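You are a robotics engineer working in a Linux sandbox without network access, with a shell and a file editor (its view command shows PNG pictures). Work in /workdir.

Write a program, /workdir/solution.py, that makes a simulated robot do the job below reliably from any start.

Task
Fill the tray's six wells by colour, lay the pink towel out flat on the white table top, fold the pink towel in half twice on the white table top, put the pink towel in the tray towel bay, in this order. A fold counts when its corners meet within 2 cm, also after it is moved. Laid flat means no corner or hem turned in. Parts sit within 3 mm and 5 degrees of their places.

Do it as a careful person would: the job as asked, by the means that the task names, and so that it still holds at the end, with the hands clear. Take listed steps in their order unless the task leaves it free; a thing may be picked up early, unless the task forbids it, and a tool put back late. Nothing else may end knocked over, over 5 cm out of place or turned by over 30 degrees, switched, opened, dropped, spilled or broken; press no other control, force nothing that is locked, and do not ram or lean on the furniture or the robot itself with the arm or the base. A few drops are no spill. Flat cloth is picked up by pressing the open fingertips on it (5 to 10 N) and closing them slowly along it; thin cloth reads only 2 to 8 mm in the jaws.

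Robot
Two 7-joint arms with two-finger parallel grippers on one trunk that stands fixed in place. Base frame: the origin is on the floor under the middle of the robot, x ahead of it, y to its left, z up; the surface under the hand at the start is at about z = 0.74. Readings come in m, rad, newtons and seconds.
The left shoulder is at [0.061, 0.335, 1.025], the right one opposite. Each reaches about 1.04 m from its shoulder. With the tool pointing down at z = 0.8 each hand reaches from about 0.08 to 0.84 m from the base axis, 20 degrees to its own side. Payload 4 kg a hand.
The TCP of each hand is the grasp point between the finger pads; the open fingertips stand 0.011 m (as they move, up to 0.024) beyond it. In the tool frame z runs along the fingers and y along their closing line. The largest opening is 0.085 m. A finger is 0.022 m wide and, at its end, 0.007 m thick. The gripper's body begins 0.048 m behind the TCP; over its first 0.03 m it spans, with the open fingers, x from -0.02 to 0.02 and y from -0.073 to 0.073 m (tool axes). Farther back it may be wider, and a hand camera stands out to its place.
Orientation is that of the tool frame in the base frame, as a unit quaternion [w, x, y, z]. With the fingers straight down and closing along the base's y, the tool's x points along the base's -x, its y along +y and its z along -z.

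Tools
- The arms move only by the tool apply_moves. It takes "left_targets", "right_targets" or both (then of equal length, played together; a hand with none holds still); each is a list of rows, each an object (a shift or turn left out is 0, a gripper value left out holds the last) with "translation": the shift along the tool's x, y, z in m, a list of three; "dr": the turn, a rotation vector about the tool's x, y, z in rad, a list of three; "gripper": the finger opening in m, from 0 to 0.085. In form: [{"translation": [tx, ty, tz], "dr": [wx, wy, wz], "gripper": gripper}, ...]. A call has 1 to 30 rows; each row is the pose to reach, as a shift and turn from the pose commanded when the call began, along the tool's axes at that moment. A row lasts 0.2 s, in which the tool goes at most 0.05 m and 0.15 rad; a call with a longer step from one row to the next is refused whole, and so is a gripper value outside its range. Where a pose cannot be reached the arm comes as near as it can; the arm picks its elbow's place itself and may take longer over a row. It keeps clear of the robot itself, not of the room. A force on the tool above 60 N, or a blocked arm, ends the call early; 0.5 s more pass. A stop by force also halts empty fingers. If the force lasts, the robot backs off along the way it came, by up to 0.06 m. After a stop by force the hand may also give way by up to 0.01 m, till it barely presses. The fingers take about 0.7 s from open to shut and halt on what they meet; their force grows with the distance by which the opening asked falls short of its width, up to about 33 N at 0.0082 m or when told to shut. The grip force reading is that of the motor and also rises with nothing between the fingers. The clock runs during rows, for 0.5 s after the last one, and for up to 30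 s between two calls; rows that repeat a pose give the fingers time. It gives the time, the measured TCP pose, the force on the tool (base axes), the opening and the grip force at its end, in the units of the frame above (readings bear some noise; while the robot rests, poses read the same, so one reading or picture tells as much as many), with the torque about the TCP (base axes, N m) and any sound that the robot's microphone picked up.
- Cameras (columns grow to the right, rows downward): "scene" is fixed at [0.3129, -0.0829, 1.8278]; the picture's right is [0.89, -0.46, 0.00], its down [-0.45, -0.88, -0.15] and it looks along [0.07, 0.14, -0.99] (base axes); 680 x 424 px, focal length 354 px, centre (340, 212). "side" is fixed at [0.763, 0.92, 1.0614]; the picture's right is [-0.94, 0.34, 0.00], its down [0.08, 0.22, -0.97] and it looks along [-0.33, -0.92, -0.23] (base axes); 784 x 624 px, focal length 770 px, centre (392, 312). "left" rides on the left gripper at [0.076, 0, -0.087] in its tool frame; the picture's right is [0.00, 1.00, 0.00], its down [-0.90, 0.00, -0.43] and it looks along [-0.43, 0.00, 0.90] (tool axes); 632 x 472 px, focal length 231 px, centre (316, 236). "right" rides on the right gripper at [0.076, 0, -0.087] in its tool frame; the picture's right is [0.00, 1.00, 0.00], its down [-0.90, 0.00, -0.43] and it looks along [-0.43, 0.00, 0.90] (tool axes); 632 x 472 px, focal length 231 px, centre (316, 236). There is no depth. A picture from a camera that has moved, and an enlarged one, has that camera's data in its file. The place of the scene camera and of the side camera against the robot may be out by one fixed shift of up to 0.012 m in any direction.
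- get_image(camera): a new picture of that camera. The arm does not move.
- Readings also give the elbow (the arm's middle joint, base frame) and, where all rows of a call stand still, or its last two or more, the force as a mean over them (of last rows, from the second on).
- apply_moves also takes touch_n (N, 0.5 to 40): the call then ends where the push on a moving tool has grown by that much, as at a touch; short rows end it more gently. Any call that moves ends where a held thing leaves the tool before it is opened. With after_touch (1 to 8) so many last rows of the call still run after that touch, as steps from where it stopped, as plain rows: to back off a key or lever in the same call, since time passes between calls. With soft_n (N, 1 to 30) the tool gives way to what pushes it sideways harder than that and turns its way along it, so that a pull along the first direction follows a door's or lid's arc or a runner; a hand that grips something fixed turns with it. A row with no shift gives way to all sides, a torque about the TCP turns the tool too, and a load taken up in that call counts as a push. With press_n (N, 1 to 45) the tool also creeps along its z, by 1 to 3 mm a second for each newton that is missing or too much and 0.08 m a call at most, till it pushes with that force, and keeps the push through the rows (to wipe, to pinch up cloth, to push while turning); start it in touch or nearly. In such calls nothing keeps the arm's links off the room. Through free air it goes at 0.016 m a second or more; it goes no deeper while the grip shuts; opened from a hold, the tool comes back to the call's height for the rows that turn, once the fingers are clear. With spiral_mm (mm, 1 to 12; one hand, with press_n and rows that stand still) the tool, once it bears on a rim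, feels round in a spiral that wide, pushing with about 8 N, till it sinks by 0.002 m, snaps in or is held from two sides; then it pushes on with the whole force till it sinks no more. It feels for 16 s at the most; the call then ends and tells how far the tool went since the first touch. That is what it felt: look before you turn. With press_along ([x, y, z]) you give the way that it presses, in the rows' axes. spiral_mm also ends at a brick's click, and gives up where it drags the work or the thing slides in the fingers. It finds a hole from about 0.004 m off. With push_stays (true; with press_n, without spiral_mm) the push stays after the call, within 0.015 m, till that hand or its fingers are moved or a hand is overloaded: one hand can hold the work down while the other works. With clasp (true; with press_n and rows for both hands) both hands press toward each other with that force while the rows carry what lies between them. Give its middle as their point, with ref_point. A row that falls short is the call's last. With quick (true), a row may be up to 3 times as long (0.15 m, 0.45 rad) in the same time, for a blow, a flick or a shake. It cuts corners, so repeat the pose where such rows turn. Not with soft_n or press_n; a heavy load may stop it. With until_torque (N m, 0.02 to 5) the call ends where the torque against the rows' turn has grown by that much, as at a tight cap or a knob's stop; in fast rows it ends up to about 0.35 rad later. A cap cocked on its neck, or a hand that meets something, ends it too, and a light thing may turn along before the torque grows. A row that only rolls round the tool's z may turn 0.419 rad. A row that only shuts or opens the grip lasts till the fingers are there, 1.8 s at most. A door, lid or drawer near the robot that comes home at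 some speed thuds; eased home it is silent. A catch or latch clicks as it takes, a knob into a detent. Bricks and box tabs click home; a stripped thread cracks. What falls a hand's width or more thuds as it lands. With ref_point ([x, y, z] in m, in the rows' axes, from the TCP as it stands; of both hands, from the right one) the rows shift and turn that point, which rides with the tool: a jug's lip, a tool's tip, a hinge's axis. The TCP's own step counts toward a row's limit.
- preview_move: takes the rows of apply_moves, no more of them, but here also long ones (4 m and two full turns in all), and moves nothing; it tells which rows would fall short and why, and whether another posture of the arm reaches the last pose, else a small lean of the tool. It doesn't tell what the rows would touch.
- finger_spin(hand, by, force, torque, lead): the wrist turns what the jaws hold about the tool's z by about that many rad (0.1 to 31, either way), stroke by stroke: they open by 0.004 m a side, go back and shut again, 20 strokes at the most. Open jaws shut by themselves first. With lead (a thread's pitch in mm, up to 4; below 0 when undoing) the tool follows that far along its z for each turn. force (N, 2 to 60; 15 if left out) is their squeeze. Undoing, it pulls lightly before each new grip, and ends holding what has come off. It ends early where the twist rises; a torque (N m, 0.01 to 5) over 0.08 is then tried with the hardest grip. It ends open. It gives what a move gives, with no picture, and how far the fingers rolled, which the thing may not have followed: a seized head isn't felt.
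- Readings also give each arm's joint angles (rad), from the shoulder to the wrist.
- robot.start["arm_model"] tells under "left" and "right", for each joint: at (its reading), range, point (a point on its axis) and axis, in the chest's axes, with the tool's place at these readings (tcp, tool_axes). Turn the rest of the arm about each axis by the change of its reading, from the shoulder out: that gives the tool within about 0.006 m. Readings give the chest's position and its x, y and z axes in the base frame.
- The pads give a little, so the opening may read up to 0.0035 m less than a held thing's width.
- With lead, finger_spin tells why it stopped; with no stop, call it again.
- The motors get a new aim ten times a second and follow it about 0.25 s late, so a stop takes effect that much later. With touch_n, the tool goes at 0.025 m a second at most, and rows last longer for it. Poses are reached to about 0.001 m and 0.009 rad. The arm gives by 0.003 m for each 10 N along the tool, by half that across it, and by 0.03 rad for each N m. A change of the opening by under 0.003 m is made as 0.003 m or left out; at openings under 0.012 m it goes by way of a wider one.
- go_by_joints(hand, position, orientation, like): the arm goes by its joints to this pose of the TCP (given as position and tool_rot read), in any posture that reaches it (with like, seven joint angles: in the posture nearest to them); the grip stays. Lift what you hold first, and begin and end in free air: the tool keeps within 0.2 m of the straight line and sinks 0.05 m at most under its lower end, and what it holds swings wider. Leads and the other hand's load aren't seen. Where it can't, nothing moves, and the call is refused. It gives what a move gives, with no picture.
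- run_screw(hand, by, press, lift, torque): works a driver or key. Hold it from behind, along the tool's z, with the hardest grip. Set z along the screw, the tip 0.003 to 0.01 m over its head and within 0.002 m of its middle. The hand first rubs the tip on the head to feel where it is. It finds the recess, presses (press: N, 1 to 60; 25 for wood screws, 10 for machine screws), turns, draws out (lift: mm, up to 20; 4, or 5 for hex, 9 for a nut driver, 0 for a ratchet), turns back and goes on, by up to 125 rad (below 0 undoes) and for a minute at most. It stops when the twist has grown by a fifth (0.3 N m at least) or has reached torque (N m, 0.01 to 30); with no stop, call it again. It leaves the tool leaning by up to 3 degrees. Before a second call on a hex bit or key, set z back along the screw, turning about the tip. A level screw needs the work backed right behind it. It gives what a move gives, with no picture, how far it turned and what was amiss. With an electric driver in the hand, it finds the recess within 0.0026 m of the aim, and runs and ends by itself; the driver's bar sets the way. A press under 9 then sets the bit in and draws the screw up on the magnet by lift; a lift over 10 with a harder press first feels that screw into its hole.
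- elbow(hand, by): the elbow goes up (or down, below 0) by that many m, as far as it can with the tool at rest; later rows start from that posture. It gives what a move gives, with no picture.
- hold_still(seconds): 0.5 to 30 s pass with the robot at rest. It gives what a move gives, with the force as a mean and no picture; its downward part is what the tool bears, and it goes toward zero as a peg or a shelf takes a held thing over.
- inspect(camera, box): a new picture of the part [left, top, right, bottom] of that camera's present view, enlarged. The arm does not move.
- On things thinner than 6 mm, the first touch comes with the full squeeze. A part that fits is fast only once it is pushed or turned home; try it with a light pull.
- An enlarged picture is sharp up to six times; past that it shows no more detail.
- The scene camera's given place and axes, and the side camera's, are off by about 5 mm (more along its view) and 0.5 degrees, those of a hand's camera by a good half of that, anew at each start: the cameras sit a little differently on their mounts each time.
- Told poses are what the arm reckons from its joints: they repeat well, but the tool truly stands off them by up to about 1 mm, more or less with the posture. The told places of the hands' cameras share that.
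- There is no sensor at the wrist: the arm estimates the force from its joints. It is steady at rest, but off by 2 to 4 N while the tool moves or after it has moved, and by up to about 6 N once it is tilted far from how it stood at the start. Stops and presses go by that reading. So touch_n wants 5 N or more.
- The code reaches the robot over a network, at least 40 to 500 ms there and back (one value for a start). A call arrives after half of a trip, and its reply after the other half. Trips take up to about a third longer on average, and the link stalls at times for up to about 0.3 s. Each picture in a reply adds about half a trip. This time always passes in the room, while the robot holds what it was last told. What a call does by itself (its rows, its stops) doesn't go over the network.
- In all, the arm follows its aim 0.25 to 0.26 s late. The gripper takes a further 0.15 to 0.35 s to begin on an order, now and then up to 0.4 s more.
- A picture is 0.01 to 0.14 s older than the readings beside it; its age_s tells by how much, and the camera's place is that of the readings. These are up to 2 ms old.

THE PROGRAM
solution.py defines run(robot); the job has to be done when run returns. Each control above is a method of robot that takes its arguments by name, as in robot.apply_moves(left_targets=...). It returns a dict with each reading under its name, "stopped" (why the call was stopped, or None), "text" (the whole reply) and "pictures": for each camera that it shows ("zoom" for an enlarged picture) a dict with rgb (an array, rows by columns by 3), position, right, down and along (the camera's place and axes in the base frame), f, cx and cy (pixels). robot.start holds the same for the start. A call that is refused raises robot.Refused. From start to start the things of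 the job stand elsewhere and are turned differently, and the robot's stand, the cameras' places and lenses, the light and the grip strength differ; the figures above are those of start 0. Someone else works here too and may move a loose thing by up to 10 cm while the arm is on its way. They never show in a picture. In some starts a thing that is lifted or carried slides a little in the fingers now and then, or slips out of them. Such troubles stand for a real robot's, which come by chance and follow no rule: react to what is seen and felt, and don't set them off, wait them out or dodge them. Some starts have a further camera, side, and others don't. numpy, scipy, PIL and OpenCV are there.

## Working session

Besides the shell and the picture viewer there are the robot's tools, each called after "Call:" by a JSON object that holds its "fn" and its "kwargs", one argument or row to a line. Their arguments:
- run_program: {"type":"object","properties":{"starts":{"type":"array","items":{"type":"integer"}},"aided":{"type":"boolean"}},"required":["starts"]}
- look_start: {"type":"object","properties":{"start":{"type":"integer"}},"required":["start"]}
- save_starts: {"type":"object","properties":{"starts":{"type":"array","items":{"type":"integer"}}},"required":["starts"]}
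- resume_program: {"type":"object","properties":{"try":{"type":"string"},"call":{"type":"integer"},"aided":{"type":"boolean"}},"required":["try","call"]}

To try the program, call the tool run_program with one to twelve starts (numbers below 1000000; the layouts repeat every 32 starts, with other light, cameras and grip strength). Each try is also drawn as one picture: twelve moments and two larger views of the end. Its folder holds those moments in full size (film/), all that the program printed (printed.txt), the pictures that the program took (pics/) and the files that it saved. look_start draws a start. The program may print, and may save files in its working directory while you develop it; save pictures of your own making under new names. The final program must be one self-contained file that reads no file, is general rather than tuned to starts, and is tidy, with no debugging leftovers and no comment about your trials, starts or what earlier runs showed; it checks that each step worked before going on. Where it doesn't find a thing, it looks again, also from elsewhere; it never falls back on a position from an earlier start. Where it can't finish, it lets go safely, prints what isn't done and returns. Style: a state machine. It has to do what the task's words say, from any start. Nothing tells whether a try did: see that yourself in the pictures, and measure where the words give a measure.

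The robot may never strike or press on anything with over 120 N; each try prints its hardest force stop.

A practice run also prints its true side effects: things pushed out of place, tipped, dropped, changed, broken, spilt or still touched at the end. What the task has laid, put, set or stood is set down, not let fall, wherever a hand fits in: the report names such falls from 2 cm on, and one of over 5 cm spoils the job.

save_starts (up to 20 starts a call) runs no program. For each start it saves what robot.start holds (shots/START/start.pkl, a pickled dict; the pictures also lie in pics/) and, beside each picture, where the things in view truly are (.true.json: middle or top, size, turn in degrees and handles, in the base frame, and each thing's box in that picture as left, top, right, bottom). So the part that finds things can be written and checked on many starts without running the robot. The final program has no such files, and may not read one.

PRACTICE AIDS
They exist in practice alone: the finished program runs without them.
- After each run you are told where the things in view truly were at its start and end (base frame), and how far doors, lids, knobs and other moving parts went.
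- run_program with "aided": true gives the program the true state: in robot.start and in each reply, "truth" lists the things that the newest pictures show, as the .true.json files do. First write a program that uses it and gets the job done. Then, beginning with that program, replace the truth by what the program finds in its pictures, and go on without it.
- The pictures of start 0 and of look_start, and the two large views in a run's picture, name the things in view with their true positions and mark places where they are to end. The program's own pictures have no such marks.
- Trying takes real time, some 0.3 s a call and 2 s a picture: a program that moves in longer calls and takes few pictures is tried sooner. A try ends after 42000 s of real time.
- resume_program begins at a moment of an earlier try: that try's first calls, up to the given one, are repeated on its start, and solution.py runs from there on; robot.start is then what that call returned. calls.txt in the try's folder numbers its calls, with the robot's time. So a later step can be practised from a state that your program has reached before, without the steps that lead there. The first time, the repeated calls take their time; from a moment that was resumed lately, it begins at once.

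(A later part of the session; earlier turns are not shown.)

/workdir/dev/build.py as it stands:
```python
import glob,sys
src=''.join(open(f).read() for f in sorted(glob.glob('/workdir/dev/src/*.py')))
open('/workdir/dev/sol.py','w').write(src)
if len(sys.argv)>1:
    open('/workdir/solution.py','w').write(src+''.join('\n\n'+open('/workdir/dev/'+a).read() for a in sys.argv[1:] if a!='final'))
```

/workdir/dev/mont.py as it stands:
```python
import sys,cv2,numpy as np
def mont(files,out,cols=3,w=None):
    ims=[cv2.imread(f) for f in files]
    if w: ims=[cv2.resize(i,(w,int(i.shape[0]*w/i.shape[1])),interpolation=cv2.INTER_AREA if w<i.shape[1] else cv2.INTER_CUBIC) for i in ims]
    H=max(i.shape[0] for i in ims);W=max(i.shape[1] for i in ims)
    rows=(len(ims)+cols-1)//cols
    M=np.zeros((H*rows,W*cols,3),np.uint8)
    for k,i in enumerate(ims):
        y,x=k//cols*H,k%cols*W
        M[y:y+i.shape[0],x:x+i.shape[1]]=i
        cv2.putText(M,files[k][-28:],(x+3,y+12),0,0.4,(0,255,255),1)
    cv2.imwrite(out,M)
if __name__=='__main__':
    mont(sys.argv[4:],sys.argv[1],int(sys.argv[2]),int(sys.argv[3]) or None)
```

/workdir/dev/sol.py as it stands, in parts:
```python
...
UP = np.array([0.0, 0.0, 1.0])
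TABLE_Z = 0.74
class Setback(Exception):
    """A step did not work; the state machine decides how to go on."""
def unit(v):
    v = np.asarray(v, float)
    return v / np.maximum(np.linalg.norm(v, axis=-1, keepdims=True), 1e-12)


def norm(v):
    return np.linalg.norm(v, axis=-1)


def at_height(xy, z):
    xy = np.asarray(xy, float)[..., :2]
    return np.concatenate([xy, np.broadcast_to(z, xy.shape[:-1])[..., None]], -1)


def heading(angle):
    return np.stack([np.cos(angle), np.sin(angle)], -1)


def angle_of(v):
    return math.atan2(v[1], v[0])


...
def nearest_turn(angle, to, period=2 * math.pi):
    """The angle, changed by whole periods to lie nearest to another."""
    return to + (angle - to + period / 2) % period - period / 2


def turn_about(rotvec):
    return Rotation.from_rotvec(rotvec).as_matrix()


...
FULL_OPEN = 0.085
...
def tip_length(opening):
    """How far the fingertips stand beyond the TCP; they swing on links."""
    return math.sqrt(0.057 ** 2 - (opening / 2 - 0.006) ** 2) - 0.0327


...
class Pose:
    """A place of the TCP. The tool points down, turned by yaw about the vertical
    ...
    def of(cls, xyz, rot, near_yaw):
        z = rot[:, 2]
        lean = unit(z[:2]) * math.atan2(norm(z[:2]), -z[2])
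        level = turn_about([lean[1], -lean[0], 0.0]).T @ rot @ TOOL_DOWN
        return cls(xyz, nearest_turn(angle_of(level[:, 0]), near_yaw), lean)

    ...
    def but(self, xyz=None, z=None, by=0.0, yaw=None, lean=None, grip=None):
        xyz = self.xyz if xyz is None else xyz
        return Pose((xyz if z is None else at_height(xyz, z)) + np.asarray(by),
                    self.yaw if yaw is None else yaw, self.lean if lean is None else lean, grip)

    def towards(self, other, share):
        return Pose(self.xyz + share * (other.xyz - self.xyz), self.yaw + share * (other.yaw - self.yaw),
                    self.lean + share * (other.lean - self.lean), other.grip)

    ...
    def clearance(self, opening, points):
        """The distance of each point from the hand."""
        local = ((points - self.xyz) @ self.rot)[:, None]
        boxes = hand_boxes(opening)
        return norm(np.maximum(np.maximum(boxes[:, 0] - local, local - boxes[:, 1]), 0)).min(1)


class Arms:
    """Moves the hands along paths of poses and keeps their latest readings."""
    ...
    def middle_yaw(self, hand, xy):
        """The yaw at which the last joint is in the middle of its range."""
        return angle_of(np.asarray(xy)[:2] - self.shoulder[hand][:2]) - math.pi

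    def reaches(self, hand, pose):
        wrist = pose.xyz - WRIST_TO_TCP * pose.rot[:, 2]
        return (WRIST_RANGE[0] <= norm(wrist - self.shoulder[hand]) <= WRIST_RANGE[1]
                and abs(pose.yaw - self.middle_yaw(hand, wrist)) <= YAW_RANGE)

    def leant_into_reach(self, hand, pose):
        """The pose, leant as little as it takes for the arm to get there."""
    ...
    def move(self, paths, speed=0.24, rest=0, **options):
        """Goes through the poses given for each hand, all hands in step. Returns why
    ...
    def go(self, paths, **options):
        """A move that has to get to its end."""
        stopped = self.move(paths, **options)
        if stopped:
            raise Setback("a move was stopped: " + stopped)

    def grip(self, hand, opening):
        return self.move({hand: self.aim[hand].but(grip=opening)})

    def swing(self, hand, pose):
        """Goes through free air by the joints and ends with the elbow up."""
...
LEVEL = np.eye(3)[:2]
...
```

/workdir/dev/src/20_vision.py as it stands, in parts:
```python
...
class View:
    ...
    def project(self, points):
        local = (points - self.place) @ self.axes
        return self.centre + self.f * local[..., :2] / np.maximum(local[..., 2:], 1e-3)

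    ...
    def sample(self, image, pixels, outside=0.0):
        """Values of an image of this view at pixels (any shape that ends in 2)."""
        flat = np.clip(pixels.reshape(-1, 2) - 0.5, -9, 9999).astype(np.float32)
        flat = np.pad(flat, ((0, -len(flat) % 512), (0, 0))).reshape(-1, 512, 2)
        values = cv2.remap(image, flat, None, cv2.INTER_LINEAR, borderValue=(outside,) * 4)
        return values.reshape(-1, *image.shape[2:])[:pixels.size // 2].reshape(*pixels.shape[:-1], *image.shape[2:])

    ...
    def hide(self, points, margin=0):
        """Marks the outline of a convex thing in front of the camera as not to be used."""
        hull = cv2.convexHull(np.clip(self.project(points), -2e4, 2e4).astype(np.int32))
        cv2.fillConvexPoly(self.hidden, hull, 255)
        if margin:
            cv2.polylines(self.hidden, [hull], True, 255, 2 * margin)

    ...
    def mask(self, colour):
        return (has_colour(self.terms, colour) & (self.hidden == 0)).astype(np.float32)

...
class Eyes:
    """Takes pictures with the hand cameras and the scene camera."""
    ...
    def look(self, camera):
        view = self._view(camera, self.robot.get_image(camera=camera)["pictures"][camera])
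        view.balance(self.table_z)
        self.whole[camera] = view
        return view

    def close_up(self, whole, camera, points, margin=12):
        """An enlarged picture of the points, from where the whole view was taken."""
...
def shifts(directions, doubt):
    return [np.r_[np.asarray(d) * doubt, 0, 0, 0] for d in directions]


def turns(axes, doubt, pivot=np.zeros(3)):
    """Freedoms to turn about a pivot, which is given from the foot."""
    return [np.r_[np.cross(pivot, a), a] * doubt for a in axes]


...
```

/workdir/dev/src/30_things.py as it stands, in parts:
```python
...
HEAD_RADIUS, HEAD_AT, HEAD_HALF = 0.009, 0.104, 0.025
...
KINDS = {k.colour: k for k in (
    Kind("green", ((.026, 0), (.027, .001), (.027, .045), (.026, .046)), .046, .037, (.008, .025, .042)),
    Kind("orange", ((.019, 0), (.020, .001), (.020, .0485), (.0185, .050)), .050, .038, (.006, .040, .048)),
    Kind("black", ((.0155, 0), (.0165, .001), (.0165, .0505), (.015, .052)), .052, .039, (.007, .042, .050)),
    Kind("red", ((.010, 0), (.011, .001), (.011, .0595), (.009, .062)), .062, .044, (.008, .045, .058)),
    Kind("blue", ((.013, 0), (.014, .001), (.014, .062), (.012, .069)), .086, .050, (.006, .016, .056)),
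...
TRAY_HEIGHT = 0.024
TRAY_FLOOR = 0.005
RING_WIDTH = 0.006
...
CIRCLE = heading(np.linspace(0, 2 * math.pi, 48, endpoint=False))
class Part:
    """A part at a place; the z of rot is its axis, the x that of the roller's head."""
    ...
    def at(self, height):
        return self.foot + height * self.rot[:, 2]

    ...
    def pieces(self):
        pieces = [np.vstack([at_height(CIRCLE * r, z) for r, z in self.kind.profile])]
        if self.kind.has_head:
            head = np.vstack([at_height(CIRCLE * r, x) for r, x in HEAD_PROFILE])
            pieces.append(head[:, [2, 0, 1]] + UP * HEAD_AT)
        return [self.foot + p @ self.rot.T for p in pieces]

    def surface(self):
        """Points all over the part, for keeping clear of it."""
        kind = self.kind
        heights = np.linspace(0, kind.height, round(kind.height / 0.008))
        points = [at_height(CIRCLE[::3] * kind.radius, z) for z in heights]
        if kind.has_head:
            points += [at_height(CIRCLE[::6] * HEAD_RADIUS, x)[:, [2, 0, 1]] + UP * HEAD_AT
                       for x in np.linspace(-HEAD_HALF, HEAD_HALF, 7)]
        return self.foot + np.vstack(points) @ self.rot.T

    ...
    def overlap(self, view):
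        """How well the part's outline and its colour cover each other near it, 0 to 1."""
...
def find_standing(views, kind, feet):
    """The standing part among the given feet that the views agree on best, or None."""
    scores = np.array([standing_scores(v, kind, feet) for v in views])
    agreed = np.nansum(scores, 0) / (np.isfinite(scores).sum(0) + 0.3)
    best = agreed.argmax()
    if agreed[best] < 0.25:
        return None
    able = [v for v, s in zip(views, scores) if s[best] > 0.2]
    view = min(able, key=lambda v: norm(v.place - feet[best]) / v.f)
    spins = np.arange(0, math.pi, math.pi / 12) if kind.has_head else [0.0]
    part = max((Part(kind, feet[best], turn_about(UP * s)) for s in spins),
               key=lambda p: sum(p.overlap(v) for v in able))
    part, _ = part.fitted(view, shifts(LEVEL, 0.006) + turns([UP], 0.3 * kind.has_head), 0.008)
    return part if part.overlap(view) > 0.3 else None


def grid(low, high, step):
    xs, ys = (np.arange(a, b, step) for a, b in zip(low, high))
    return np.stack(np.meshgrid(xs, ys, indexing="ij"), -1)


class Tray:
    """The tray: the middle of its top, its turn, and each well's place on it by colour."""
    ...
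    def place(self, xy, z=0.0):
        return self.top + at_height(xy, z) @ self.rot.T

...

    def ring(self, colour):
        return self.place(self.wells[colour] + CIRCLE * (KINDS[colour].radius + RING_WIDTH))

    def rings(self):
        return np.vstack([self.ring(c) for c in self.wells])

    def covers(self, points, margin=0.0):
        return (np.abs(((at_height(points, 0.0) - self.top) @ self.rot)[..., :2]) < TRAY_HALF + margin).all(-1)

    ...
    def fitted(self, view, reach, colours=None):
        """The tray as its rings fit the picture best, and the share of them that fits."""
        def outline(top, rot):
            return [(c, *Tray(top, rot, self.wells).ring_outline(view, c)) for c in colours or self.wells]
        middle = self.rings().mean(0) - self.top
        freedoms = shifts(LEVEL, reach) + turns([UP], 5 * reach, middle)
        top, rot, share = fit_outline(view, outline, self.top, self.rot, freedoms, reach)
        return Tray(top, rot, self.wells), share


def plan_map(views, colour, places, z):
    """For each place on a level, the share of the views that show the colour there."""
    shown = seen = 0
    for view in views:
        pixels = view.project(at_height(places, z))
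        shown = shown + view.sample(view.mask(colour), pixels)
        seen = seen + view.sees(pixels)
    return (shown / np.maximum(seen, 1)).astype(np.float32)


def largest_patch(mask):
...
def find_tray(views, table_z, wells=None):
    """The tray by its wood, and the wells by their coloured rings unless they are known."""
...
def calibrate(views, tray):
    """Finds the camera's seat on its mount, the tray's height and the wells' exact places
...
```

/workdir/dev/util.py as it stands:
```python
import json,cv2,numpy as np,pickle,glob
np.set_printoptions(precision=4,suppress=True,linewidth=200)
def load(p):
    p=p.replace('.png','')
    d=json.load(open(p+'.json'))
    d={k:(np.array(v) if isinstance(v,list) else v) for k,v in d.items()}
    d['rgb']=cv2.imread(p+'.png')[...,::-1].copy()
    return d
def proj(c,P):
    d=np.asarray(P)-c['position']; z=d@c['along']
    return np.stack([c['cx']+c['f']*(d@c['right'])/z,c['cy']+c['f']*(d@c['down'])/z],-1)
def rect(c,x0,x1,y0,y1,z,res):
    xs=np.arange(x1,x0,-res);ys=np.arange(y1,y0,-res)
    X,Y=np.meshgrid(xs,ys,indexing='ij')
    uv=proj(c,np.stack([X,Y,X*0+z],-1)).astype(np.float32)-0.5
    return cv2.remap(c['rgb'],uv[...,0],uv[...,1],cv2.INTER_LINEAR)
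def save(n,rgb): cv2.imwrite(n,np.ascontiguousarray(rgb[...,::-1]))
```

```bash
cd /workdir/dev; python3 - <<'EOF'
import re
p='src/30_things.py'; s=open(p).read()
s=s.replace('''    part = max((Part(kind, feet[best], turn_about(UP * s)) for s in spins),
               key=lambda p: sum(p.overlap(v) for v in able))
    part, _ = part.fitted(view, shifts(LEVEL, 0.006) + turns([UP], 0.3 * kind.has_head), 0.008)
''','''    sight = at_height(unit((feet[best] - view.place)[:2]), 0.0)

    def likeness(part):
        return sum(part.overlap(v) for v in able)
    part = max((Part(kind, feet[best], turn_about(UP * s)) for s in spins), key=likeness)
    part = max((Part(kind, part.foot + d * sight, part.rot) for d in np.arange(-0.021, 0.022, 0.003)), key=likeness)
    part, _ = part.fitted(view, shifts(LEVEL, 0.006) + turns([UP], 0.3 * kind.has_head), 0.006)
''')
s=s.replace('''    def ring(self, colour):
        return self.place(self.wells[colour] + CIRCLE * (KINDS[colour].radius + RING_WIDTH))
''','''    def seat(self, colour):
        return self.place(self.wells[colour], TRAY_FLOOR - TRAY_HEIGHT)

    def ring(self, colour, wider=0.0):
        return self.place(self.wells[colour] + CIRCLE * (KINDS[colour].radius + RING_WIDTH + wider))
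''')
s=s.replace('''        return Tray(top, rot, self.wells), share

''','''        return Tray(top, rot, self.wells), share

    def followed(self, view, reach=0.014):
        """Like fitted, for a tray that may have slid some way."""
        steps = at_height(grid((-reach, -reach), (reach, reach), 0.002).reshape(-1, 2), 0.0)
        score = -norm(steps)
        for colour in self.wells:
            inside, outside = (view.sample(view.mask(colour), view.project(self.ring(colour, wider) + steps[:, None]))
                               for wider in (-0.003, 0.003))
            score += (inside * (1 - outside)).sum(1)
        return Tray(self.top + steps[score.argmax()], self.rot, self.wells).fitted(view, 0.004)

''')
s=s.replace('''        if kind.has_head:
            points += [at_height(CIRCLE[::6] * HEAD_RADIUS, x)[:, [2, 0, 1]] + UP * HEAD_AT
                       for x in np.linspace(-HEAD_HALF, HEAD_HALF, 7)]
''','''        if kind.has_head:
            points += [at_height(CIRCLE[::12] * HEAD_RADIUS, x)[:, [2, 0, 1]] + UP * z
                       for x in np.linspace(-HEAD_HALF, HEAD_HALF, 7) for z in (HEAD_AT, 0.08, 0.055)]
''')
s=s.replace('"""Points all over the part, for keeping clear of it."""','"""Points all over the part and under its overhang, for keeping clear of it."""')
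open(p,'w').write(s)
EOF
cat > src/40_wells.py <<'EOF'


# ------------------------------------------------------------------ filling the wells

PAD_DEPTH = 0.012       # from the fingertips to the middle of the hold
APPROACH_GAP = 0.014    # how much wider than a part the jaws are as they come down
RELEASE_GAP = 0.007
SQUEEZE = 0.004
TILTS = (0.0, -0.15, 0.15, -0.3, 0.3, -0.42)
TRAVEL_HEIGHT = 0.165   # of the TCP over the table; the fingers clear every part


def hold_pose(kind, foot, yaw, tilt):
    """The pose that holds a standing part, tilted about the jaws' closing line."""
    pose = Pose(foot, yaw, tilt * heading(yaw))
    return pose.but(by=UP * kind.grip_at - pose.rot[:, 2] * (tip_length(kind.grip_width) - PAD_DEPTH))


def risk(clearance):
    return 30 * np.exp(-np.minimum(clearance, 0.03) / 0.002)


class Holds:
    """The reachable poses that hold a part at a place, and what each of them risks."""

    def __init__(self, arms, hand, part, gap, others, clutter, any_spin=True):
        kind = part.kind
        middle = arms.middle_yaw(hand, part.foot)
        first, count = (0.0, 24) if any_spin else (angle_of(part.rot[:, 0]), 2)
        yaws = [nearest_turn(first + 2 * math.pi * k / count, middle) for k in range(count)]
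        options = [(tilt, hold_pose(kind, part.foot, yaw, tilt)) for yaw in yaws for tilt in TILTS]
        options = [(tilt, pose) for tilt, pose in options
                   if arms.reaches(hand, pose) and arms.reaches(hand, pose.but(by=UP * 0.06))]
        self.tilts = np.array([tilt for tilt, _ in options])
        self.poses = [pose for _, pose in options]

        def clearances(points):
            points = points[norm((points - part.foot)[:, :2]) < 0.14]
            return np.array([pose.clearance(kind.grip_width + gap, points).min(initial=1.0) for pose in self.poses])
        self.own_cost = (np.abs(self.tilts) + 0.1 * np.array([pose.yaw - middle for pose in self.poses]) ** 2
                         + 0.1 * risk(clearances(clutter)))
        self.risks = {colour: risk(clearances(points)) for colour, points in others.items()}

    def best(self, present, tilt):
        """The cost and the pose of the best hold at a tilt, among the parts that are present."""
        costs = self.own_cost + sum(self.risks[colour] for colour in present if colour in self.risks)
        costs = np.where(self.tilts == tilt, costs, 1e6)
        return (costs.min(), self.poses[costs.argmin()]) if self.poses else (1e6, None)


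class WellFiller:
    """The states that bring the parts to their wells."""

    def __init__(self, arms, eyes):
        self.arms, self.eyes = arms, eyes
        self.hand = "left"
        self.tray = None
        self.loose = {}             # the parts on the table, by colour
        self.seated = {}            # the turn of each part that is in its well
        self.clutter = np.zeros((0, 3))
        self.target = None          # the colour in work
        self.take_at = self.set_at = None
        self.held = None            # the part in the hand, in the tool's frame

    # -- looking

    def in_well(self, colour):
        return Part(KINDS[colour], self.tray.seat(colour), self.seated.get(colour, np.eye(3)))

    def lookouts(self):
        """Views of the table from one place after another."""
        for x, y, lean in ((0.42, 0.22, 0.0), (0.66, 0.25, 0.3), (0.50, 0.45, 0.1), (0.52, 0.0, 0.2)):
            yaw = nearest_turn(math.pi, self.arms.middle_yaw(self.hand, (x, y)))
            pose = Pose((x, y, self.eyes.table_z + 0.33), yaw, (lean, 0.0))
            self.travel(self.arms.leant_into_reach(self.hand, pose))
            yield self.eyes.look(self.hand)

    def travel(self, pose, height=TRAVEL_HEIGHT):
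        """Goes up, across and down to a pose."""
        now = self.arms.aim[self.hand]
        level = self.eyes.table_z + height
        path = [self.arms.leant_into_reach(self.hand, p.but(z=level)) if p.xyz[2] < level else p for p in (now, pose)]
        across = [self.arms.leant_into_reach(self.hand, path[0].towards(path[1], k / 6)) for k in range(1, 6)]
        far = norm(pose.xyz - now.xyz) > 0.1
        self.arms.go({self.hand: [path[0].but(), *(across if far else []), path[1], pose]})

    def places_near(self, middle, reach, step=0.004):
        feet = at_height(grid(middle[:2] - reach, middle[:2] + reach, step).reshape(-1, 2), self.eyes.table_z)
        return feet[~self.tray.covers(feet)]

    def locate_tray(self):
        """Finds the tray, and learns from its rings how the hand's camera sits."""
        views = []
        for view in self.lookouts():
            views.append(view)
            tray = find_tray(views, self.eyes.table_z)
            if tray:
                break
        else:
            raise Setback("the tray is not in sight")
        middle = tray.rings().mean(0)
        views = []
        for turn in (-1.6, 0.0, 1.6):
            pose = Pose(at_height(middle, self.eyes.table_z + TRAVEL_HEIGHT), self.arms.middle_yaw(self.hand, middle) + turn)
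            self.travel(self.arms.leant_into_reach(self.hand, pose.but(by=-0.025 * pose.rot[:, 0])))
            views.append(self.eyes.close_up(self.eyes.look(self.hand), self.hand, tray.rings(), margin=25))
        mount, tray, misfit = calibrate(views, tray)
        if misfit > 0.0003:
            raise Setback("the views of the rings do not agree")
        self.eyes.mount[self.hand], self.tray = mount, tray
        return "survey"

    def follow_tray(self, views):
        """Brings the tray's place up to date; says whether it was seen."""
        for view in views:
            for guess in (self.tray, find_tray([view], self.eyes.table_z, self.tray.wells)):
                if guess:
                    tray, share = guess.followed(view)
                    if share > 0.5:
                        self.tray = tray
                        return True
        return False

    def survey(self):
        """Finds the parts that are not yet in their wells."""
        views = []
        wanted = [colour for colour in KINDS if colour not in self.seated]
        for view in self.lookouts():
            views.append(view)
            if len(views) > 1:
                self.follow_tray(views)
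                feet = self.places_near(np.array([0.6, 0.15]), np.array([0.38, 0.45]))
                found = {colour: find_standing(views, KINDS[colour], feet) for colour in wanted}
                self.loose = {colour: part for colour, part in found.items() if part}
                if len(self.loose) == len(wanted):
                    break
        if not self.loose:
            raise Setback("no part is in sight")
        self.map_clutter(views)
        return "choose"

    def map_clutter(self, views):
        """Notes where the towel and the wooden things are, to keep the fingers off them."""
        places = grid((0.2, -0.3), (0.98, 0.6), 0.006).reshape(-1, 2)
        for part in self.loose.values():
            places = places[norm(places - part.foot[:2]) > part.kind.radius + 0.006]
        table_z = self.eyes.table_z
        self.clutter = np.vstack([at_height(places[plan_map(views, colour, places, table_z + seen_at) > 0.7], table_z + top)
                                  for colour, seen_at, top in (("wood", 0.024, 0.024), ("pink", 0.015, 0.04))])

    # -- planning

    def holds(self, colour):
        """The holds on a part where it stands and in its well."""
        loose = {c: part.surface() for c, part in self.loose.items() if c != colour}
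        seats = {c: self.in_well(c).surface() for c in KINDS if c != colour}
        nothing = np.zeros((0, 3))
        part = self.loose[colour]
        return (Holds(self.arms, self.hand, part, APPROACH_GAP, loose,
                      np.vstack([self.clutter, *(seats[c] for c in self.seated)]), not part.kind.has_head),
                Holds(self.arms, self.hand, self.in_well(colour), RELEASE_GAP, seats,
                      np.vstack([nothing, *loose.values()])))

    @staticmethod
    def best_transfer(holds, loose, seated):
        """The cost of the best way to move a part, and the poses that take and set it."""
        ways = [(holds[0].best(loose, tilt), holds[1].best(seated, tilt)) for tilt in TILTS]
        take, put = min(ways, key=lambda way: way[0][0] + way[1][0])
        return take[0] + put[0], take[1], put[1]

    def choose(self):
        """Picks the part to go on with, from the order that leaves the fingers most room."""
        if len(self.seated) == len(KINDS):
            return "check wells"
        if not self.loose:
            return "survey"
        holds = {colour: self.holds(colour) for colour in self.loose}

        @functools.cache
        def best_order(left):
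            if not left:
                return 0.0, None
            seated = set(KINDS) - left - (set(KINDS) - set(self.loose) - set(self.seated))
            return min((self.best_transfer(holds[c], left, seated)[0] + best_order(left - {c})[0]
                        + 0.01 * len(left) * KINDS[c].height, c) for c in left)
        self.target = best_order(frozenset(self.loose))[1]
        self.plan(holds[self.target])
        return "approach"

    def plan(self, holds):
        cost, self.take_at, self.set_at = self.best_transfer(holds, self.loose, self.seated)
        if cost >= 1e6:
            raise Setback(f"the {self.target} part is out of reach")

    # -- moving a part

    def sight_target(self, reach):
        """Finds the target anew, in an enlarged picture. Returns the whole view and how far it has moved."""
        before = self.loose[self.target]
        whole = self.eyes.look(self.hand)
        part = find_standing([whole], before.kind, self.places_near(before.foot, reach, 0.003))
        if part is None:
            raise Setback(f"the {self.target} part is no longer where it was")
        view = self.eyes.close_up(whole, self.hand, np.vstack(part.pieces()))
        part, share = part.fitted(view, shifts(LEVEL, 0.005) + turns([UP], 0.3 * part.kind.has_head), 0.005)
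        if share < 0.3:
            raise Setback(f"the {self.target} part's outline is not clear")
        self.loose[self.target] = part
        return whole, norm(part.foot - before.foot)

    def approach(self):
        """Goes over the target and takes a closer look at it and at its neighbours."""
        kind = KINDS[self.target]
        height = max(TRAVEL_HEIGHT, kind.height + 0.07)
        over = self.take_at.but(z=self.eyes.table_z + height, grip=kind.grip_width + APPROACH_GAP)
        self.travel(self.arms.leant_into_reach(self.hand, over))
        whole, moved = self.sight_target(0.13)
        for colour, part in self.loose.items():
            if colour != self.target and norm(part.foot - self.loose[self.target].foot) < 0.16:
                self.loose[colour] = find_standing([whole], part.kind, self.places_near(part.foot, 0.12)) or part
        yaw = self.take_at.yaw
        self.plan(self.holds(self.target))
        return "approach" if moved > 0.03 or abs(self.take_at.yaw - yaw) > 0.8 else "grasp"

    def grasp(self):
        """Comes down round the target, closes on it and notes how it sits in the hand."""
        arms, hand, kind = self.arms, self.hand, KINDS[self.target]
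        tilt = self.take_at.lean @ heading(self.take_at.yaw)
        above = UP * (kind.height - kind.grip_at + PAD_DEPTH + 0.018)
        self.travel(self.take_at.but(by=above), max(TRAVEL_HEIGHT, kind.height + 0.07))
        if self.sight_target(0.03)[1] > 0.008:
            return "approach"
        part = self.loose[self.target]
        yaw = nearest_turn(angle_of(part.rot[:, 0]), self.take_at.yaw, math.pi) if kind.has_head else self.take_at.yaw
        pose = hold_pose(kind, part.foot, yaw, tilt)
        arms.go({hand: pose.but(by=above - UP * 0.008)})
        arms.go({hand: pose}, touch_n=7)
        arms.grip(hand, kind.grip_width - SQUEEZE)
        if not self.has_part():
            raise Setback(f"the jaws missed the {self.target} part")
        pose = arms.pose(hand)
        self.held = Part(kind, (part.foot - pose.xyz) @ pose.rot * [1, 0, 1], pose.rot.T @ part.rot)
        del self.loose[self.target]
        return "carry"

    def has_part(self):
        width = KINDS[self.target].grip_width
        return abs(self.arms.width(self.hand) - width) < 0.003 and self.arms.reading[self.hand + "_grasp_force"] > 6

    def carried(self, pose):
        return Part(self.held.kind, pose.xyz + pose.rot @ self.held.foot, pose.rot @ self.held.rot)

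    def upright_at(self, foot):
        """The pose that holds the carried part upright with its foot at a place."""
        axis = self.carried(self.set_at).rot[:, 2]
        rot = turn_about(np.cross(axis, UP)) @ self.set_at.rot
        return Pose.of(foot - rot @ self.held.foot, rot, self.set_at.yaw)

    def headroom(self, start, end):
        """The height over the table at which a carried part's foot clears what is on its way."""
        way = np.linspace(start[:2], end[:2], 20)
        parts = [*self.loose.values(), *map(self.in_well, self.seated)]
        tops = [p.at(p.kind.height)[2] - self.eyes.table_z for p in parts if norm(way - p.foot[:2]).min() < 0.12]
        return max([0.065, *tops]) + 0.02

    def carry(self):
        """Takes the part to a place over its well."""
        part, well = self.carried(self.arms.pose(self.hand)), self.tray.well(self.target)
        pose = self.upright_at(at_height(well, self.eyes.table_z + self.headroom(part.foot, well)))
        self.travel(self.arms.leant_into_reach(self.hand, pose), pose.xyz[2] - self.eyes.table_z)
        moved = self.sight_well()
        if moved > 0.015:
            seats = {c: self.in_well(c).surface() for c in self.seated}
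            holds = Holds(self.arms, self.hand, self.in_well(self.target), RELEASE_GAP, seats, np.zeros((0, 3)))
            self.set_at = holds.best(self.seated, TILTS[np.abs(TILTS - self.set_at.lean @ heading(self.set_at.yaw)).argmin()])[1] or self.set_at
            return "carry"
        return "insert"

    def sight_well(self):
        """Measures the part in the hand and the tray in one picture. Returns how far the well has moved."""
        if not self.has_part():
            raise Setback(f"the {self.target} part has slipped out")
        pose, before = self.arms.pose(self.hand), self.tray.well(self.target)
        part = self.carried(pose)
        whole = self.eyes.look(self.hand)
        self.hide_parts(whole, part)
        if not self.follow_tray([whole]):
            raise Setback("the tray is no longer where it was")
        view = self.eyes.close_up(whole, self.hand, np.vstack([*part.pieces(), self.tray.ring(self.target, 0.012)]))
        freedoms = (shifts([pose.rot[:, 0], pose.rot[:, 1], part.rot[:, 2]], 0.003)
                    + turns([pose.rot[:, 1]], 0.06, part.rot[:, 2] * part.kind.grip_at))
        fitted, share = part.fitted(view, freedoms, 0.005)
        note('held', self.target, (fitted.foot - part.foot) * 1000, 'share', share, 'tilt', math.degrees(fitted.tilt))
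        if share > 0.3:
            part = fitted
            self.held = Part(part.kind, (part.foot - pose.xyz) @ pose.rot, pose.rot.T @ part.rot)
        self.hide_parts(view, part)
        tray, share = self.tray.fitted(view, 0.003)
        note('tray', (tray.well(self.target) - before) * 1000, 'share', share, 'well', tray.well(self.target))
        if share > 0.4:
            self.tray = tray
        return norm(self.tray.well(self.target) - before)

    def hide_parts(self, view, *more):
        for part in (*map(self.in_well, self.seated), *more):
            for piece in part.pieces():
                view.hide(piece, 2)
            if part.kind.height > part.kind.profile[-1][1]:
                view.hide(np.vstack([part.at(z) + at_height(CIRCLE * part.kind.radius, 0.0) for z in (0, part.kind.height)]))

    def insert(self):
        """Lowers the part into its well, feeling for the floor."""
        arms, hand = self.arms, self.hand
        arms.go({hand: self.upright_at(self.tray.well(self.target) + UP * 0.022)}, speed=0.15)
        if self.sight_well() > 0.008:
            return "carry"
        arms.go({hand: self.upright_at(self.tray.well(self.target) + UP * 0.006)}, speed=0.1)
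        seat = self.tray.seat(self.target)
        arms.move({hand: self.upright_at(seat - UP * 0.003)}, touch_n=7)
        if not self.has_part():
            raise Setback(f"the {self.target} part has slipped out")
        short = self.carried(arms.pose(hand)).foot[2] - seat[2]
        note('short', short * 1000, arms.reading[hand + '_force'], arms.reading['stopped'])
        if short > 0.012:
            arms.go({hand: arms.aim[hand].but(by=UP * 0.015)})
            return "insert"
        return "release"

    def release(self):
        """Lets go of the part, withdraws and looks whether it sits on the well's floor."""
        arms, hand, colour = self.arms, self.hand, self.target
        rot = self.carried(arms.pose(hand)).rot
        arms.grip(hand, KINDS[colour].grip_width + RELEASE_GAP)
        self.held = None
        self.seated[colour] = turn_about(UP * angle_of(rot[:, 0]))
        arms.go({hand: arms.aim[hand].but(by=UP * 0.06)}, speed=0.15)
        whole = self.eyes.look(hand)
        part = self.in_well(colour)
        view = self.eyes.close_up(whole, hand, np.vstack(part.pieces()))
        note('seated', colour, part.foot)
        return "choose"
EOF
cat > src/90_job.py <<'EOF'


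# ------------------------------------------------------------------ the state machine

class Job:
    def __init__(self, robot):
        self.arms = Arms(robot)
        self.eyes = Eyes(robot, self.arms)
        self.wells = wells = WellFiller(self.arms, self.eyes)
        # state: (what it does, the state that follows a setback, how often it may be entered)
        self.states = {
            "prepare": (self.prepare, "prepare", 2),
            "locate tray": (wells.locate_tray, "locate tray", 4),
            "survey": (wells.survey, "survey", 10),
            "choose": (wells.choose, "survey", 25),
            "approach": (wells.approach, "survey", 30),
            "grasp": (wells.grasp, "let go", 20),
            "carry": (wells.carry, "let go", 20),
            "insert": (wells.insert, "let go", 20),
            "release": (wells.release, "survey", 15),
            "check wells": (lambda: "done", "done", 1),
            "let go": (self.let_go, "survey", 10),
        }

    def prepare(self):
        """Brings both arms into their easy posture, the right one out of the way."""
        for hand, xy in (("right", (0.40, -0.45)), ("left", (0.45, 0.30))):
            self.arms.swing(hand, Pose(at_height(xy, TABLE_Z + 0.30), self.arms.middle_yaw(hand, xy)))
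        return "locate tray"

    def let_go(self):
        arms = self.arms
        arms.grip("left", min(FULL_OPEN, arms.width("left") + 0.01))
        self.wells.held = None
        return "survey"

    def run(self, state="prepare"):
        visits = dict.fromkeys(self.states, 0)
        while state != "done":
            action, after_setback, allowed = self.states[state]
            visits[state] += 1
            if visits[state] > allowed:
                print("given up in", state)
                return
            note('==', state, self.wells.target)
            try:
                state = action()
            except Setback as setback:
                print(f"{state}: {setback}")
                state = after_setback
EOF
cat > dbg.py <<'EOF'
np.set_printoptions(precision=4, suppress=True, linewidth=200)
ROBOT = None
def note(*a):
    print(f"[{JOB.arms.reading['time']:6.1f}]", *[round(float(x), 4) if isinstance(x, (float, np.floating)) else x for x in a])
class Spy:
    def __init__(self, robot):
        self._r = robot; self.start = robot.start; self.Refused = robot.Refused; self.truth = {}; self.n = 0
        self._see(robot.start)
    def _see(self, r):
        for t in r.get('truth', []) or []: self.truth[t['name']] = t
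    def __getattr__(self, name):
        def call(**k):
            r = getattr(self._r, name)(**k); self.n += 1; self._see(r)
            snd = [l for l in r['text'].split('\n') if 'sound' in l.lower() or 'heard' in l.lower()]
            if snd: print('   SOUND', self.n, snd)
            if r.get('stopped') and 'as much as was asked' not in r['stopped']: print('   STOP', self.n, r['stopped'])
            if 'out of reach' in r['text']: print('   REACH', self.n, [l for l in r['text'].split('\n') if 'out of reach' in l])
            return r
        return call
EOF
cat > r1.py <<'EOF'
def run(robot):
    global JOB, ROBOT
    ROBOT = Spy(robot)
    JOB = Job(ROBOT)
    JOB.run()
    print('calls', ROBOT.n)
EOF
python3 build.py dbg.py r1.py; python3 -c "import sys; sys.path.insert(0,'/workdir'); import solution"; python3 t3.py | head -20
```

```text
[0.345 0.321 0.764] [1. 0. 0.] {'green': array([0.071, 0.105]), 'orange': array([0.009, 0.123]), 'black': array([-0.087,  0.097]), 'red': array([-0.051,  0.129]), 'blue': array([-0.033,  0.081]), 'purple': array([0.019, 0.077])} 0.0712738037109375
[-2.6459 -2.076  -2.7154  3.8386 -4.1869 -0.5399] [0.3428 0.3177 0.764 ] {'green': array([0.0714, 0.1049]), 'orange': array([0.0091, 0.1239]), 'black': array([-0.0881,  0.097 ]), 'red': array([-0.0511,  0.1294]), 'blue': array([-0.0327,  0.0813]), 'purple': array([0.0195, 0.0756])} 8.886481601701537e-05 0.24250411987304688
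{'green': array([0.4142, 0.4227, 0.764 ]), 'orange': array([0.3519, 0.4416, 0.764 ]), 'black': array([0.2547, 0.4147, 0.764 ]), 'red': array([0.2917, 0.4471, 0.764 ]), 'blue': array([0.3101, 0.399 , 0.764 ]), 'purple': array([0.3623, 0.3933, 0.764 ])}
[0.     0.0001 0.    ] 0.9722222222222222
[ 0.     -0.0001  0.    ] 0.9791666666666666
[-0.0001  0.0002  0.    ] 0.9861111111111112
[ 0.     -0.0001  0.    ] 0.9791666666666666
green (array([-0.0015, -0.0011]), np.float64(0.8256320836965998)) 0.08802986145019531
orange (array([-0.0008, -0.0004]), np.float64(0.5672082717872969)) 0.08223485946655273
black (array([ 0.0006, -0.0008]), np.float64(0.6201044386422977)) 0.07235097885131836
red (array([ 0.0011, -0.0015]), np.float64(0.5106035889070146)) 0.07827234268188477
blue (array([ 0.0005, -0.0014]), np.float64(0.4111111111111111)) 0.07665181159973145
purple None 0.06219172477722168
green pre [ 0.3064 -0.8994] 0.97 -101.0 0.01572108268737793 in tool [-0.2749  0.116  90.5504]
   held [-0.1315  0.1206 45.9084] 0.96 0.09340304106603388 0.7399770837084418
   over [-0.089   0.1104 45.9214] 0.83 0.16908374277503727
   tray [0.4143 0.4225 0.764 ] 1.0 foot [0.4183 0.4244 0.778 ]
orange pre [ 0.5589 -1.2573] 0.92 -112.0 0.01786184310913086 in tool [-0.1583  0.9651 94.6458]
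   held [-0.4226  0.0757 48.6423] 0.9 0.06920579429413318 0.7401834081632621
   over [-0.2988  0.1052 48.3907] 0.96 0.43951992186510525
```

Call:
{"fn": "run_program", "kwargs": {
  "starts": [0,1,2,11]
}}

```text
start 0: the program ran to its end; ended at 187 s after 165 calls; force stops 0; side effects: none; picture: runs/007_start0/film.png
truly, at the start (base frame, m): green mask cup middle [0.521, 0.371, 0.763], turned -109.0 degrees; orange scrub pot middle [0.536, 0.263, 0.765], turned -120.0 degrees; blue toner flask middle [0.519, 0.06, 0.783], turned -178.0 degrees; black charcoal tub middle [0.4, 0.101, 0.766], turned 156.0 degrees; red balm stick middle [0.407, 0.015, 0.771], turned -91.0 degrees; purple face roller middle [0.727, 0.457, 0.796], turned 141.0 degrees; pink towel middle [0.701, 0.247, 0.758], its own corners [[0.716, 0.259, 0.743], [0.82, 0.229, 0.743], [0.614, 0.176, 0.743], [0.686, 0.359, 0.748]], 37% lying open; white table top top [0.558, -0.206, 0.74], turned 90.0 degrees; tray towel bay top [0.34, 0.275, 0.745], turned 90.0 degrees; roller holder middle [0.598, 0.444, 0.753], turned -90.0 degrees; facial tray middle [0.34, 0.319, 0.752], turned -90.0 degrees
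truly, at the end (base frame, m): green mask cup middle [0.415, 0.423, 0.768], turned -94.0 degrees; orange scrub pot middle [0.353, 0.443, 0.77], turned -90.0 degrees; blue toner flask middle [0.311, 0.4, 0.788], turned -178.0 degrees; black charcoal tub middle [0.255, 0.416, 0.771], turned -143.0 degrees; red balm stick middle [0.293, 0.448, 0.776], turned 44.0 degrees; purple face roller middle [0.362, 0.395, 0.802], turned -165.0 degrees; pink towel middle [0.701, 0.247, 0.758], its own corners [[0.716, 0.259, 0.743], [0.82, 0.229, 0.743], [0.614, 0.176, 0.743], [0.686, 0.359, 0.748]], 37% lying open; white table top top [0.558, -0.206, 0.74], turned 90.0 degrees; tray towel bay top [0.34, 0.274, 0.745], turned 90.0 degrees; facial tray middle [0.34, 0.318, 0.752], turned -90.0 degrees; roller holder middle [0.598, 0.444, 0.753], turned -90.0 degrees; folded grey t-shirt middle [0.412, -0.74, 0.769], turned -89.0 degrees; folded grey t-shirt middle [0.429, -0.735, 0.749], turned -91.0 degrees
  0.2521  0.    ] share 0.99 well [0.3094 0.3992 0.764 ]
[ 127.8] short -0.1897 [0.0, -1.3, 0.8] stopped in row 1 (left hand): the force on the tool changed by as much as was asked; the commanded pose now lies on the row's line, as far along as the tool got
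[ 127.8] == release blue
[ 129.9] seated blue [0.3094 0.3992 0.745 ]
[ 129.9] == choose blue
[ 129.9] == approach orange
[ 132.7] == grasp orange
[ 138.8] == carry orange
[ 141.6] held orange [-0.0389 -1.6956 -0.1645] share 0.9014 tilt 0.7444
[ 141.6] tray [ 0.8593 -0.6347  0.    ] share 1.0 well [0.352  0.4409 0.764 ]
[ 141.6] == insert orange
[ 143.0] held orange [-0.5154 -0.132   0.4701] share 0.9014 tilt 0.3974
[ 143.0] tray [-0.1398  0.0536  0.    ] share 1.0 well [0.3519 0.441  0.764 ]
[ 146.0] short 0.6419 [-0.7, -0.6, 0.0] stopped in row 1 (left hand): the force on the tool changed by as much as was asked; the commanded pose now lies on the row's line, as far along as the tool got
[ 146.0] == release orange
[ 148.3] seated orange [0.3519 0.441  0.745 ]
[ 148.3] == choose orange
[ 148.3] == approach green
[ 151.0] == grasp green
[ 156.6] == carry green
[ 159.1] held green [-0.0983 -1.3559 -0.2494] share 0.8701 tilt 0.4483
[ 159.1] tray [-0.1681 -0.2863  0.    ] share 0.9744 well [0.4139 0.4219 0.764 ]
[ 159.1] == insert green
[ 160.6] held green [ 0.0159 -0.1525  0.4381] share 0.8831 tilt 0.5711
[ 160.6] tray [ 0.028  -0.0833  0.    ] share 1.0 well [0.4139 0.4218 0.764 ]
[ 163.6] short 0.2186 [-0.2, -0.6, -0.4] stopped in row 1 (left hand): the force on the tool changed by as much as was asked; the commanded pose now lies on the row's line, as far along as the tool got
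[ 163.6] == release green
[ 166.1] seated green [0.4139 0.4218 0.745 ]
[ 166.1] == choose green
[ 166.1] == approach purple
[ 169.9] == grasp purple
[ 175.8] == carry purple
[ 179.7] held purple [ 0.173  -0.3325  0.772 ] share 0.551 tilt 1.1986
[ 179.7] tray [-0.1117  0.4548  0.    ] share 0.9925 well [0.3619 0.393  0.764 ]
[ 179.7] == insert purple
[ 181.1] held purple [-0.1301 -0.0553  0.2712] share 0.5102 tilt 0.4216
[ 181.1] tray [ 0.0498 -0.1136  0.    ] share 1.0 well [0.362  0.3929 0.764 ]
[ 184.1] short 1.0485 [1.4, -1.7, 0.1] stopped in row 1 (left hand): the force on the tool changed by as much as was asked; the commanded pose now lies on the row's line, as far along as the tool got
[ 184.1] == release purple
[ 186.7] seated purple [0.362  0.3929 0.745 ]
[ 186.7] == choose purple
[ 186.7] == check wells purple
calls 165

start 1: the program ran to its end; ended at 171 s after 115 calls; force stops 0; side effects: none; picture: runs/007_start1/film.png
truly, at the start (base frame, m): green mask cup middle [0.557, 0.434, 0.763], turned 33.0 degrees; orange scrub pot middle [0.748, 0.481, 0.765], turned 139.0 degrees; blue toner flask middle [0.663, 0.136, 0.783], turned 2.0 degrees; black charcoal tub middle [0.411, -0.031, 0.766], turned 137.0 degrees; red balm stick middle [0.607, 0.006, 0.771], turned 175.0 degrees; purple face roller middle [0.552, 0.197, 0.796], turned 123.0 degrees; pink towel middle [0.802, 0.269, 0.759], its own corners [[0.818, 0.274, 0.743], [0.916, 0.231, 0.748], [0.69, 0.198, 0.743], [0.779, 0.394, 0.744]], 37% lying open; white table top top [0.608, -0.206, 0.74], turned 90.0 degrees; tray towel bay top [0.39, 0.275, 0.745], turned 90.0 degrees; facial tray middle [0.39, 0.319, 0.752], turned -90.0 degrees; roller holder middle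 [0.648, 0.444, 0.753], turned -90.0 degrees
truly, at the end (base frame, m): green mask cup middle [0.557, 0.434, 0.763], turned 33.0 degrees; orange scrub pot middle [0.748, 0.481, 0.765], turned 139.0 degrees; blue toner flask middle [0.663, 0.136, 0.783], turned 2.0 degrees; black charcoal tub middle [0.305, 0.416, 0.771], turned -164.0 degrees; red balm stick middle [0.342, 0.449, 0.776], turned -94.0 degrees; purple face roller middle [0.552, 0.197, 0.796], turned 123.0 degrees; pink towel middle [0.802, 0.269, 0.759], its own corners [[0.818, 0.274, 0.743], [0.916, 0.231, 0.748], [0.69, 0.198, 0.743], [0.779, 0.394, 0.744]], 37% lying open; white table top top [0.608, -0.206, 0.74], turned 90.0 degrees; tray towel bay top [0.39, 0.275, 0.745], turned 90.0 degrees; roller holder middle [0.648, 0.444, 0.753], turned -90.0 degrees; facial tray middle [0.39, 0.319, 0.752], turned -90.0 degrees; folded grey t-shirt middle [0.462, -0.74, 0.769], turned -89.0 degrees; folded grey t-shirt middle [0.479, -0.735, 0.749], turned -91.0 degrees
0.0408  0.6797 -0.7586] share 0.5938 tilt 0.9886
[  51.0] tray [-2.5256 -4.7135  0.    ] share 1.0 well [0.3055 0.4186 0.764 ]
[  51.0] == insert black
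[  52.5] held black [-0.4533  0.6647  0.1637] share 0.6562 tilt 0.2222
[  52.5] tray [ 0.2562 -0.06    0.    ] share 1.0 well [0.3058 0.4185 0.764 ]
[  56.0] short -0.7796 [-1.9, -0.3, -0.1] stopped in row 1 (left hand): the force on the tool changed by as much as was asked; the commanded pose now lies on the row's line, as far along as the tool got
[  56.0] == release black
[  58.2] seated black [0.3058 0.4185 0.745 ]
[  58.2] == choose black
[  58.2] == approach red
[  62.8] == grasp red
[  69.7] == carry red
[  73.7] held red [ 0.6374  1.4012 -0.0075] share 0.8148 tilt 0.8323
[  73.7] tray [-0.4209  0.0181  0.    ] share 0.9877 well [0.3424 0.4504 0.764 ]
[  73.7] == insert red
[  75.6] held red [ 0.0884 -0.0584 -0.6542] share 0.8302 tilt 0.1124
[  75.6] tray [0.1603 0.2571 0.    ] share 1.0091 well [0.3426 0.4506 0.764 ]
[  79.0] short -0.853 [-0.6, 0.6, 0.4] stopped in row 1 (left hand): the force on the tool changed by as much as was asked; the commanded pose now lies on the row's line, as far along as the tool got
[  79.0] == release red
[  81.2] seated red [0.3426 0.4506 0.745 ]
[  81.2] == choose red
[  81.2] == approach blue
approach: the blue part is no longer where it was
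[  85.3] == survey blue
[  91.4] == choose blue
[  91.4] == approach blue
approach: the blue part is no longer where it was
[  94.9] == survey blue
[ 101.0] == choose blue
[ 101.0] == approach blue
approach: the blue part is no longer where it was
[ 104.5] == survey blue
[ 110.7] == choose blue
[ 110.7] == approach blue
approach: the blue part is no longer where it was
[ 114.2] == survey blue
[ 120.2] == choose blue
[ 120.2] == approach blue
approach: the blue part is no longer where it was
[ 123.7] == survey blue
[ 129.7] == choose blue
[ 129.7] == approach blue
approach: the blue part is no longer where it was
[ 132.9] == survey blue
[ 139.1] == choose blue
[ 139.1] == approach blue
approach: the blue part is no longer where it was
[ 142.5] == survey blue
[ 148.5] == choose blue
[ 148.5] == approach blue
approach: the blue part is no longer where it was
[ 152.0] == survey blue
[ 158.1] == choose blue
[ 158.1] == approach blue
approach: the blue part is no longer where it was
[ 161.4] == survey blue
[ 167.5] == choose blue
[ 167.5] == approach blue
approach: the blue part is no longer where it was
given up in survey
calls 115

start 2: the program ran to its end; ended at 77 s after 46 calls; force stops 0; side effects: none; picture: runs/007_start2/film.png
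truly, at the start (base frame, m): green mask cup middle [0.526, 0.431, 0.763], turned -87.0 degrees; orange scrub pot middle [0.551, 0.327, 0.765], turned 77.0 degrees; blue toner flask middle [0.341, 0.08, 0.783], turned 14.0 degrees; black charcoal tub middle [0.594, 0.09, 0.766], turned 93.0 degrees; red balm stick middle [0.507, 0.145, 0.771], turned 171.0 degrees; purple face roller middle [0.556, 0.195, 0.796], turned -64.0 degrees; pink towel middle [0.714, 0.217, 0.758], its own corners [[0.73, 0.227, 0.743], [0.829, 0.185, 0.749], [0.621, 0.145, 0.743], [0.685, 0.343, 0.743]], 37% lying open; white table top top [0.558, -0.206, 0.74], turned 90.0 degrees; tray towel bay top [0.34, 0.275, 0.745], turned 90.0 degrees; roller holder middle [0.598, 0.444, 0.753], turned -90.0 degrees; facial tray middle [0.34, 0.319, 0.752], turned -90.0 degrees
truly, at the end (base frame, m): green mask cup middle [0.526, 0.431, 0.763], turned -87.0 degrees; orange scrub pot middle [0.551, 0.327, 0.765], turned 77.0 degrees; blue toner flask middle [0.341, 0.08, 0.783], turned 14.0 degrees; black charcoal tub middle [0.594, 0.09, 0.766], turned 93.0 degrees; red balm stick middle [0.507, 0.145, 0.771], turned 171.0 degrees; purple face roller middle [0.556, 0.195, 0.796], turned -64.0 degrees; pink towel middle [0.714, 0.217, 0.758], its own corners [[0.73, 0.227, 0.743], [0.829, 0.185, 0.749], [0.621, 0.145, 0.743], [0.685, 0.343, 0.743]], 37% lying open; white table top top [0.558, -0.206, 0.74], turned 90.0 degrees; tray towel bay top [0.34, 0.275, 0.745], turned 90.0 degrees; facial tray middle [0.34, 0.319, 0.752], turned -90.0 degrees; roller holder middle [0.598, 0.444, 0.753], turned -90.0 degrees; folded grey t-shirt middle [0.412, -0.74, 0.769], turned -89.0 degrees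; folded grey t-shirt middle [0.429, -0.735, 0.749], turned -91.0 degrees
[   0.0] == prepare None
[  15.5] == locate tray None
locate tray: the wells' rings are not seen well enough
[  28.0] == locate tray None
locate tray: the wells' rings are not seen well enough
[  44.2] == locate tray None
locate tray: the wells' rings are not seen well enough
[  60.5] == locate tray None
locate tray: the wells' rings are not seen well enough
given up in locate tray
calls 46

start 11: the program ran to its end; ended at 79 s after 46 calls; force stops 0; side effects: none; picture: runs/007_start11/film.png
truly, at the start (base frame, m): green mask cup middle [0.629, 0.208, 0.763], turned -115.0 degrees; orange scrub pot middle [0.619, 0.062, 0.765], turned 146.0 degrees; blue toner flask middle [0.672, -0.014, 0.783], turned 91.0 degrees; black charcoal tub middle [0.634, 0.132, 0.766], turned -161.0 degrees; red balm stick middle [0.567, -0.111, 0.771], turned 12.0 degrees; purple face roller middle [0.734, 0.315, 0.8], turned -71.0 degrees; pink towel middle [0.801, 0.131, 0.759], its own corners [[0.809, 0.145, 0.743], [0.913, 0.095, 0.748], [0.702, 0.005, 0.743], [0.768, 0.261, 0.744]], 36% lying open; white table top top [0.658, -0.356, 0.74], turned 90.0 degrees; tray towel bay top [0.44, 0.125, 0.745], turned 90.0 degrees; facial tray middle [0.44, 0.169, 0.752], turned -90.0 degrees
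truly, at the end (base frame, m): green mask cup middle [0.629, 0.208, 0.763], turned -115.0 degrees; orange scrub pot middle [0.619, 0.062, 0.765], turned 146.0 degrees; blue toner flask middle [0.672, -0.014, 0.783], turned 91.0 degrees; black charcoal tub middle [0.634, 0.132, 0.766], turned -161.0 degrees; red balm stick middle [0.567, -0.111, 0.771], turned 12.0 degrees; purple face roller middle [0.734, 0.315, 0.8], turned -71.0 degrees; pink towel middle [0.801, 0.131, 0.759], its own corners [[0.809, 0.145, 0.743], [0.913, 0.095, 0.748], [0.702, 0.005, 0.743], [0.768, 0.261, 0.744]], 36% lying open; white table top top [0.658, -0.356, 0.74], turned 90.0 degrees; tray towel bay top [0.44, 0.125, 0.745], turned 90.0 degrees; facial tray middle [0.44, 0.169, 0.752], turned -90.0 degrees; roller holder middle [0.734, 0.314, 0.753], turned -71.0 degrees
[   0.0] == prepare None
[  16.5] == locate tray None
locate tray: the wells' rings are not seen well enough
[  30.2] == locate tray None
locate tray: the wells' rings are not seen well enough
[  46.3] == locate tray None
locate tray: the wells' rings are not seen well enough
[  62.4] == locate tray None
locate tray: the wells' rings are not seen well enough
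given up in locate tray
calls 46
```

```bash
cd /workdir; ls runs/007_start2/pics | head -30; ls runs/007_start1/pics | grep png | sed -n 30,50p; cd dev; python3 mont.py m1.png 4 480 $(ls ../runs/007_start2/pics/*.png | sed -n 4,11p) $(ls ../runs/007_start11/pics/*.png | sed -n 4,11p)
```

```text
000_left.json
000_left.png
000_right.json
000_right.png
000_scene.json
000_scene.png
000_side.json
000_side.png
006_left.json
006_left.png
009_left.json
009_left.png
010_zoom.json
010_zoom.png
012_left.json
012_left.png
013_zoom.json
013_zoom.png
016_left.json
016_left.png
017_zoom.json
017_zoom.png
020_left.json
020_left.png
022_left.json
022_left.png
023_zoom.json
023_zoom.png
026_left.json
026_left.png
064_left.png
065_zoom.png
071_left.png
072_zoom.png
075_left.png
077_left.png
080_left.png
082_left.png
085_left.png
087_left.png
090_left.png
092_left.png
095_left.png
097_left.png
100_left.png
102_left.png
104_left.png
107_left.png
109_left.png
111_left.png
114_left.png
```

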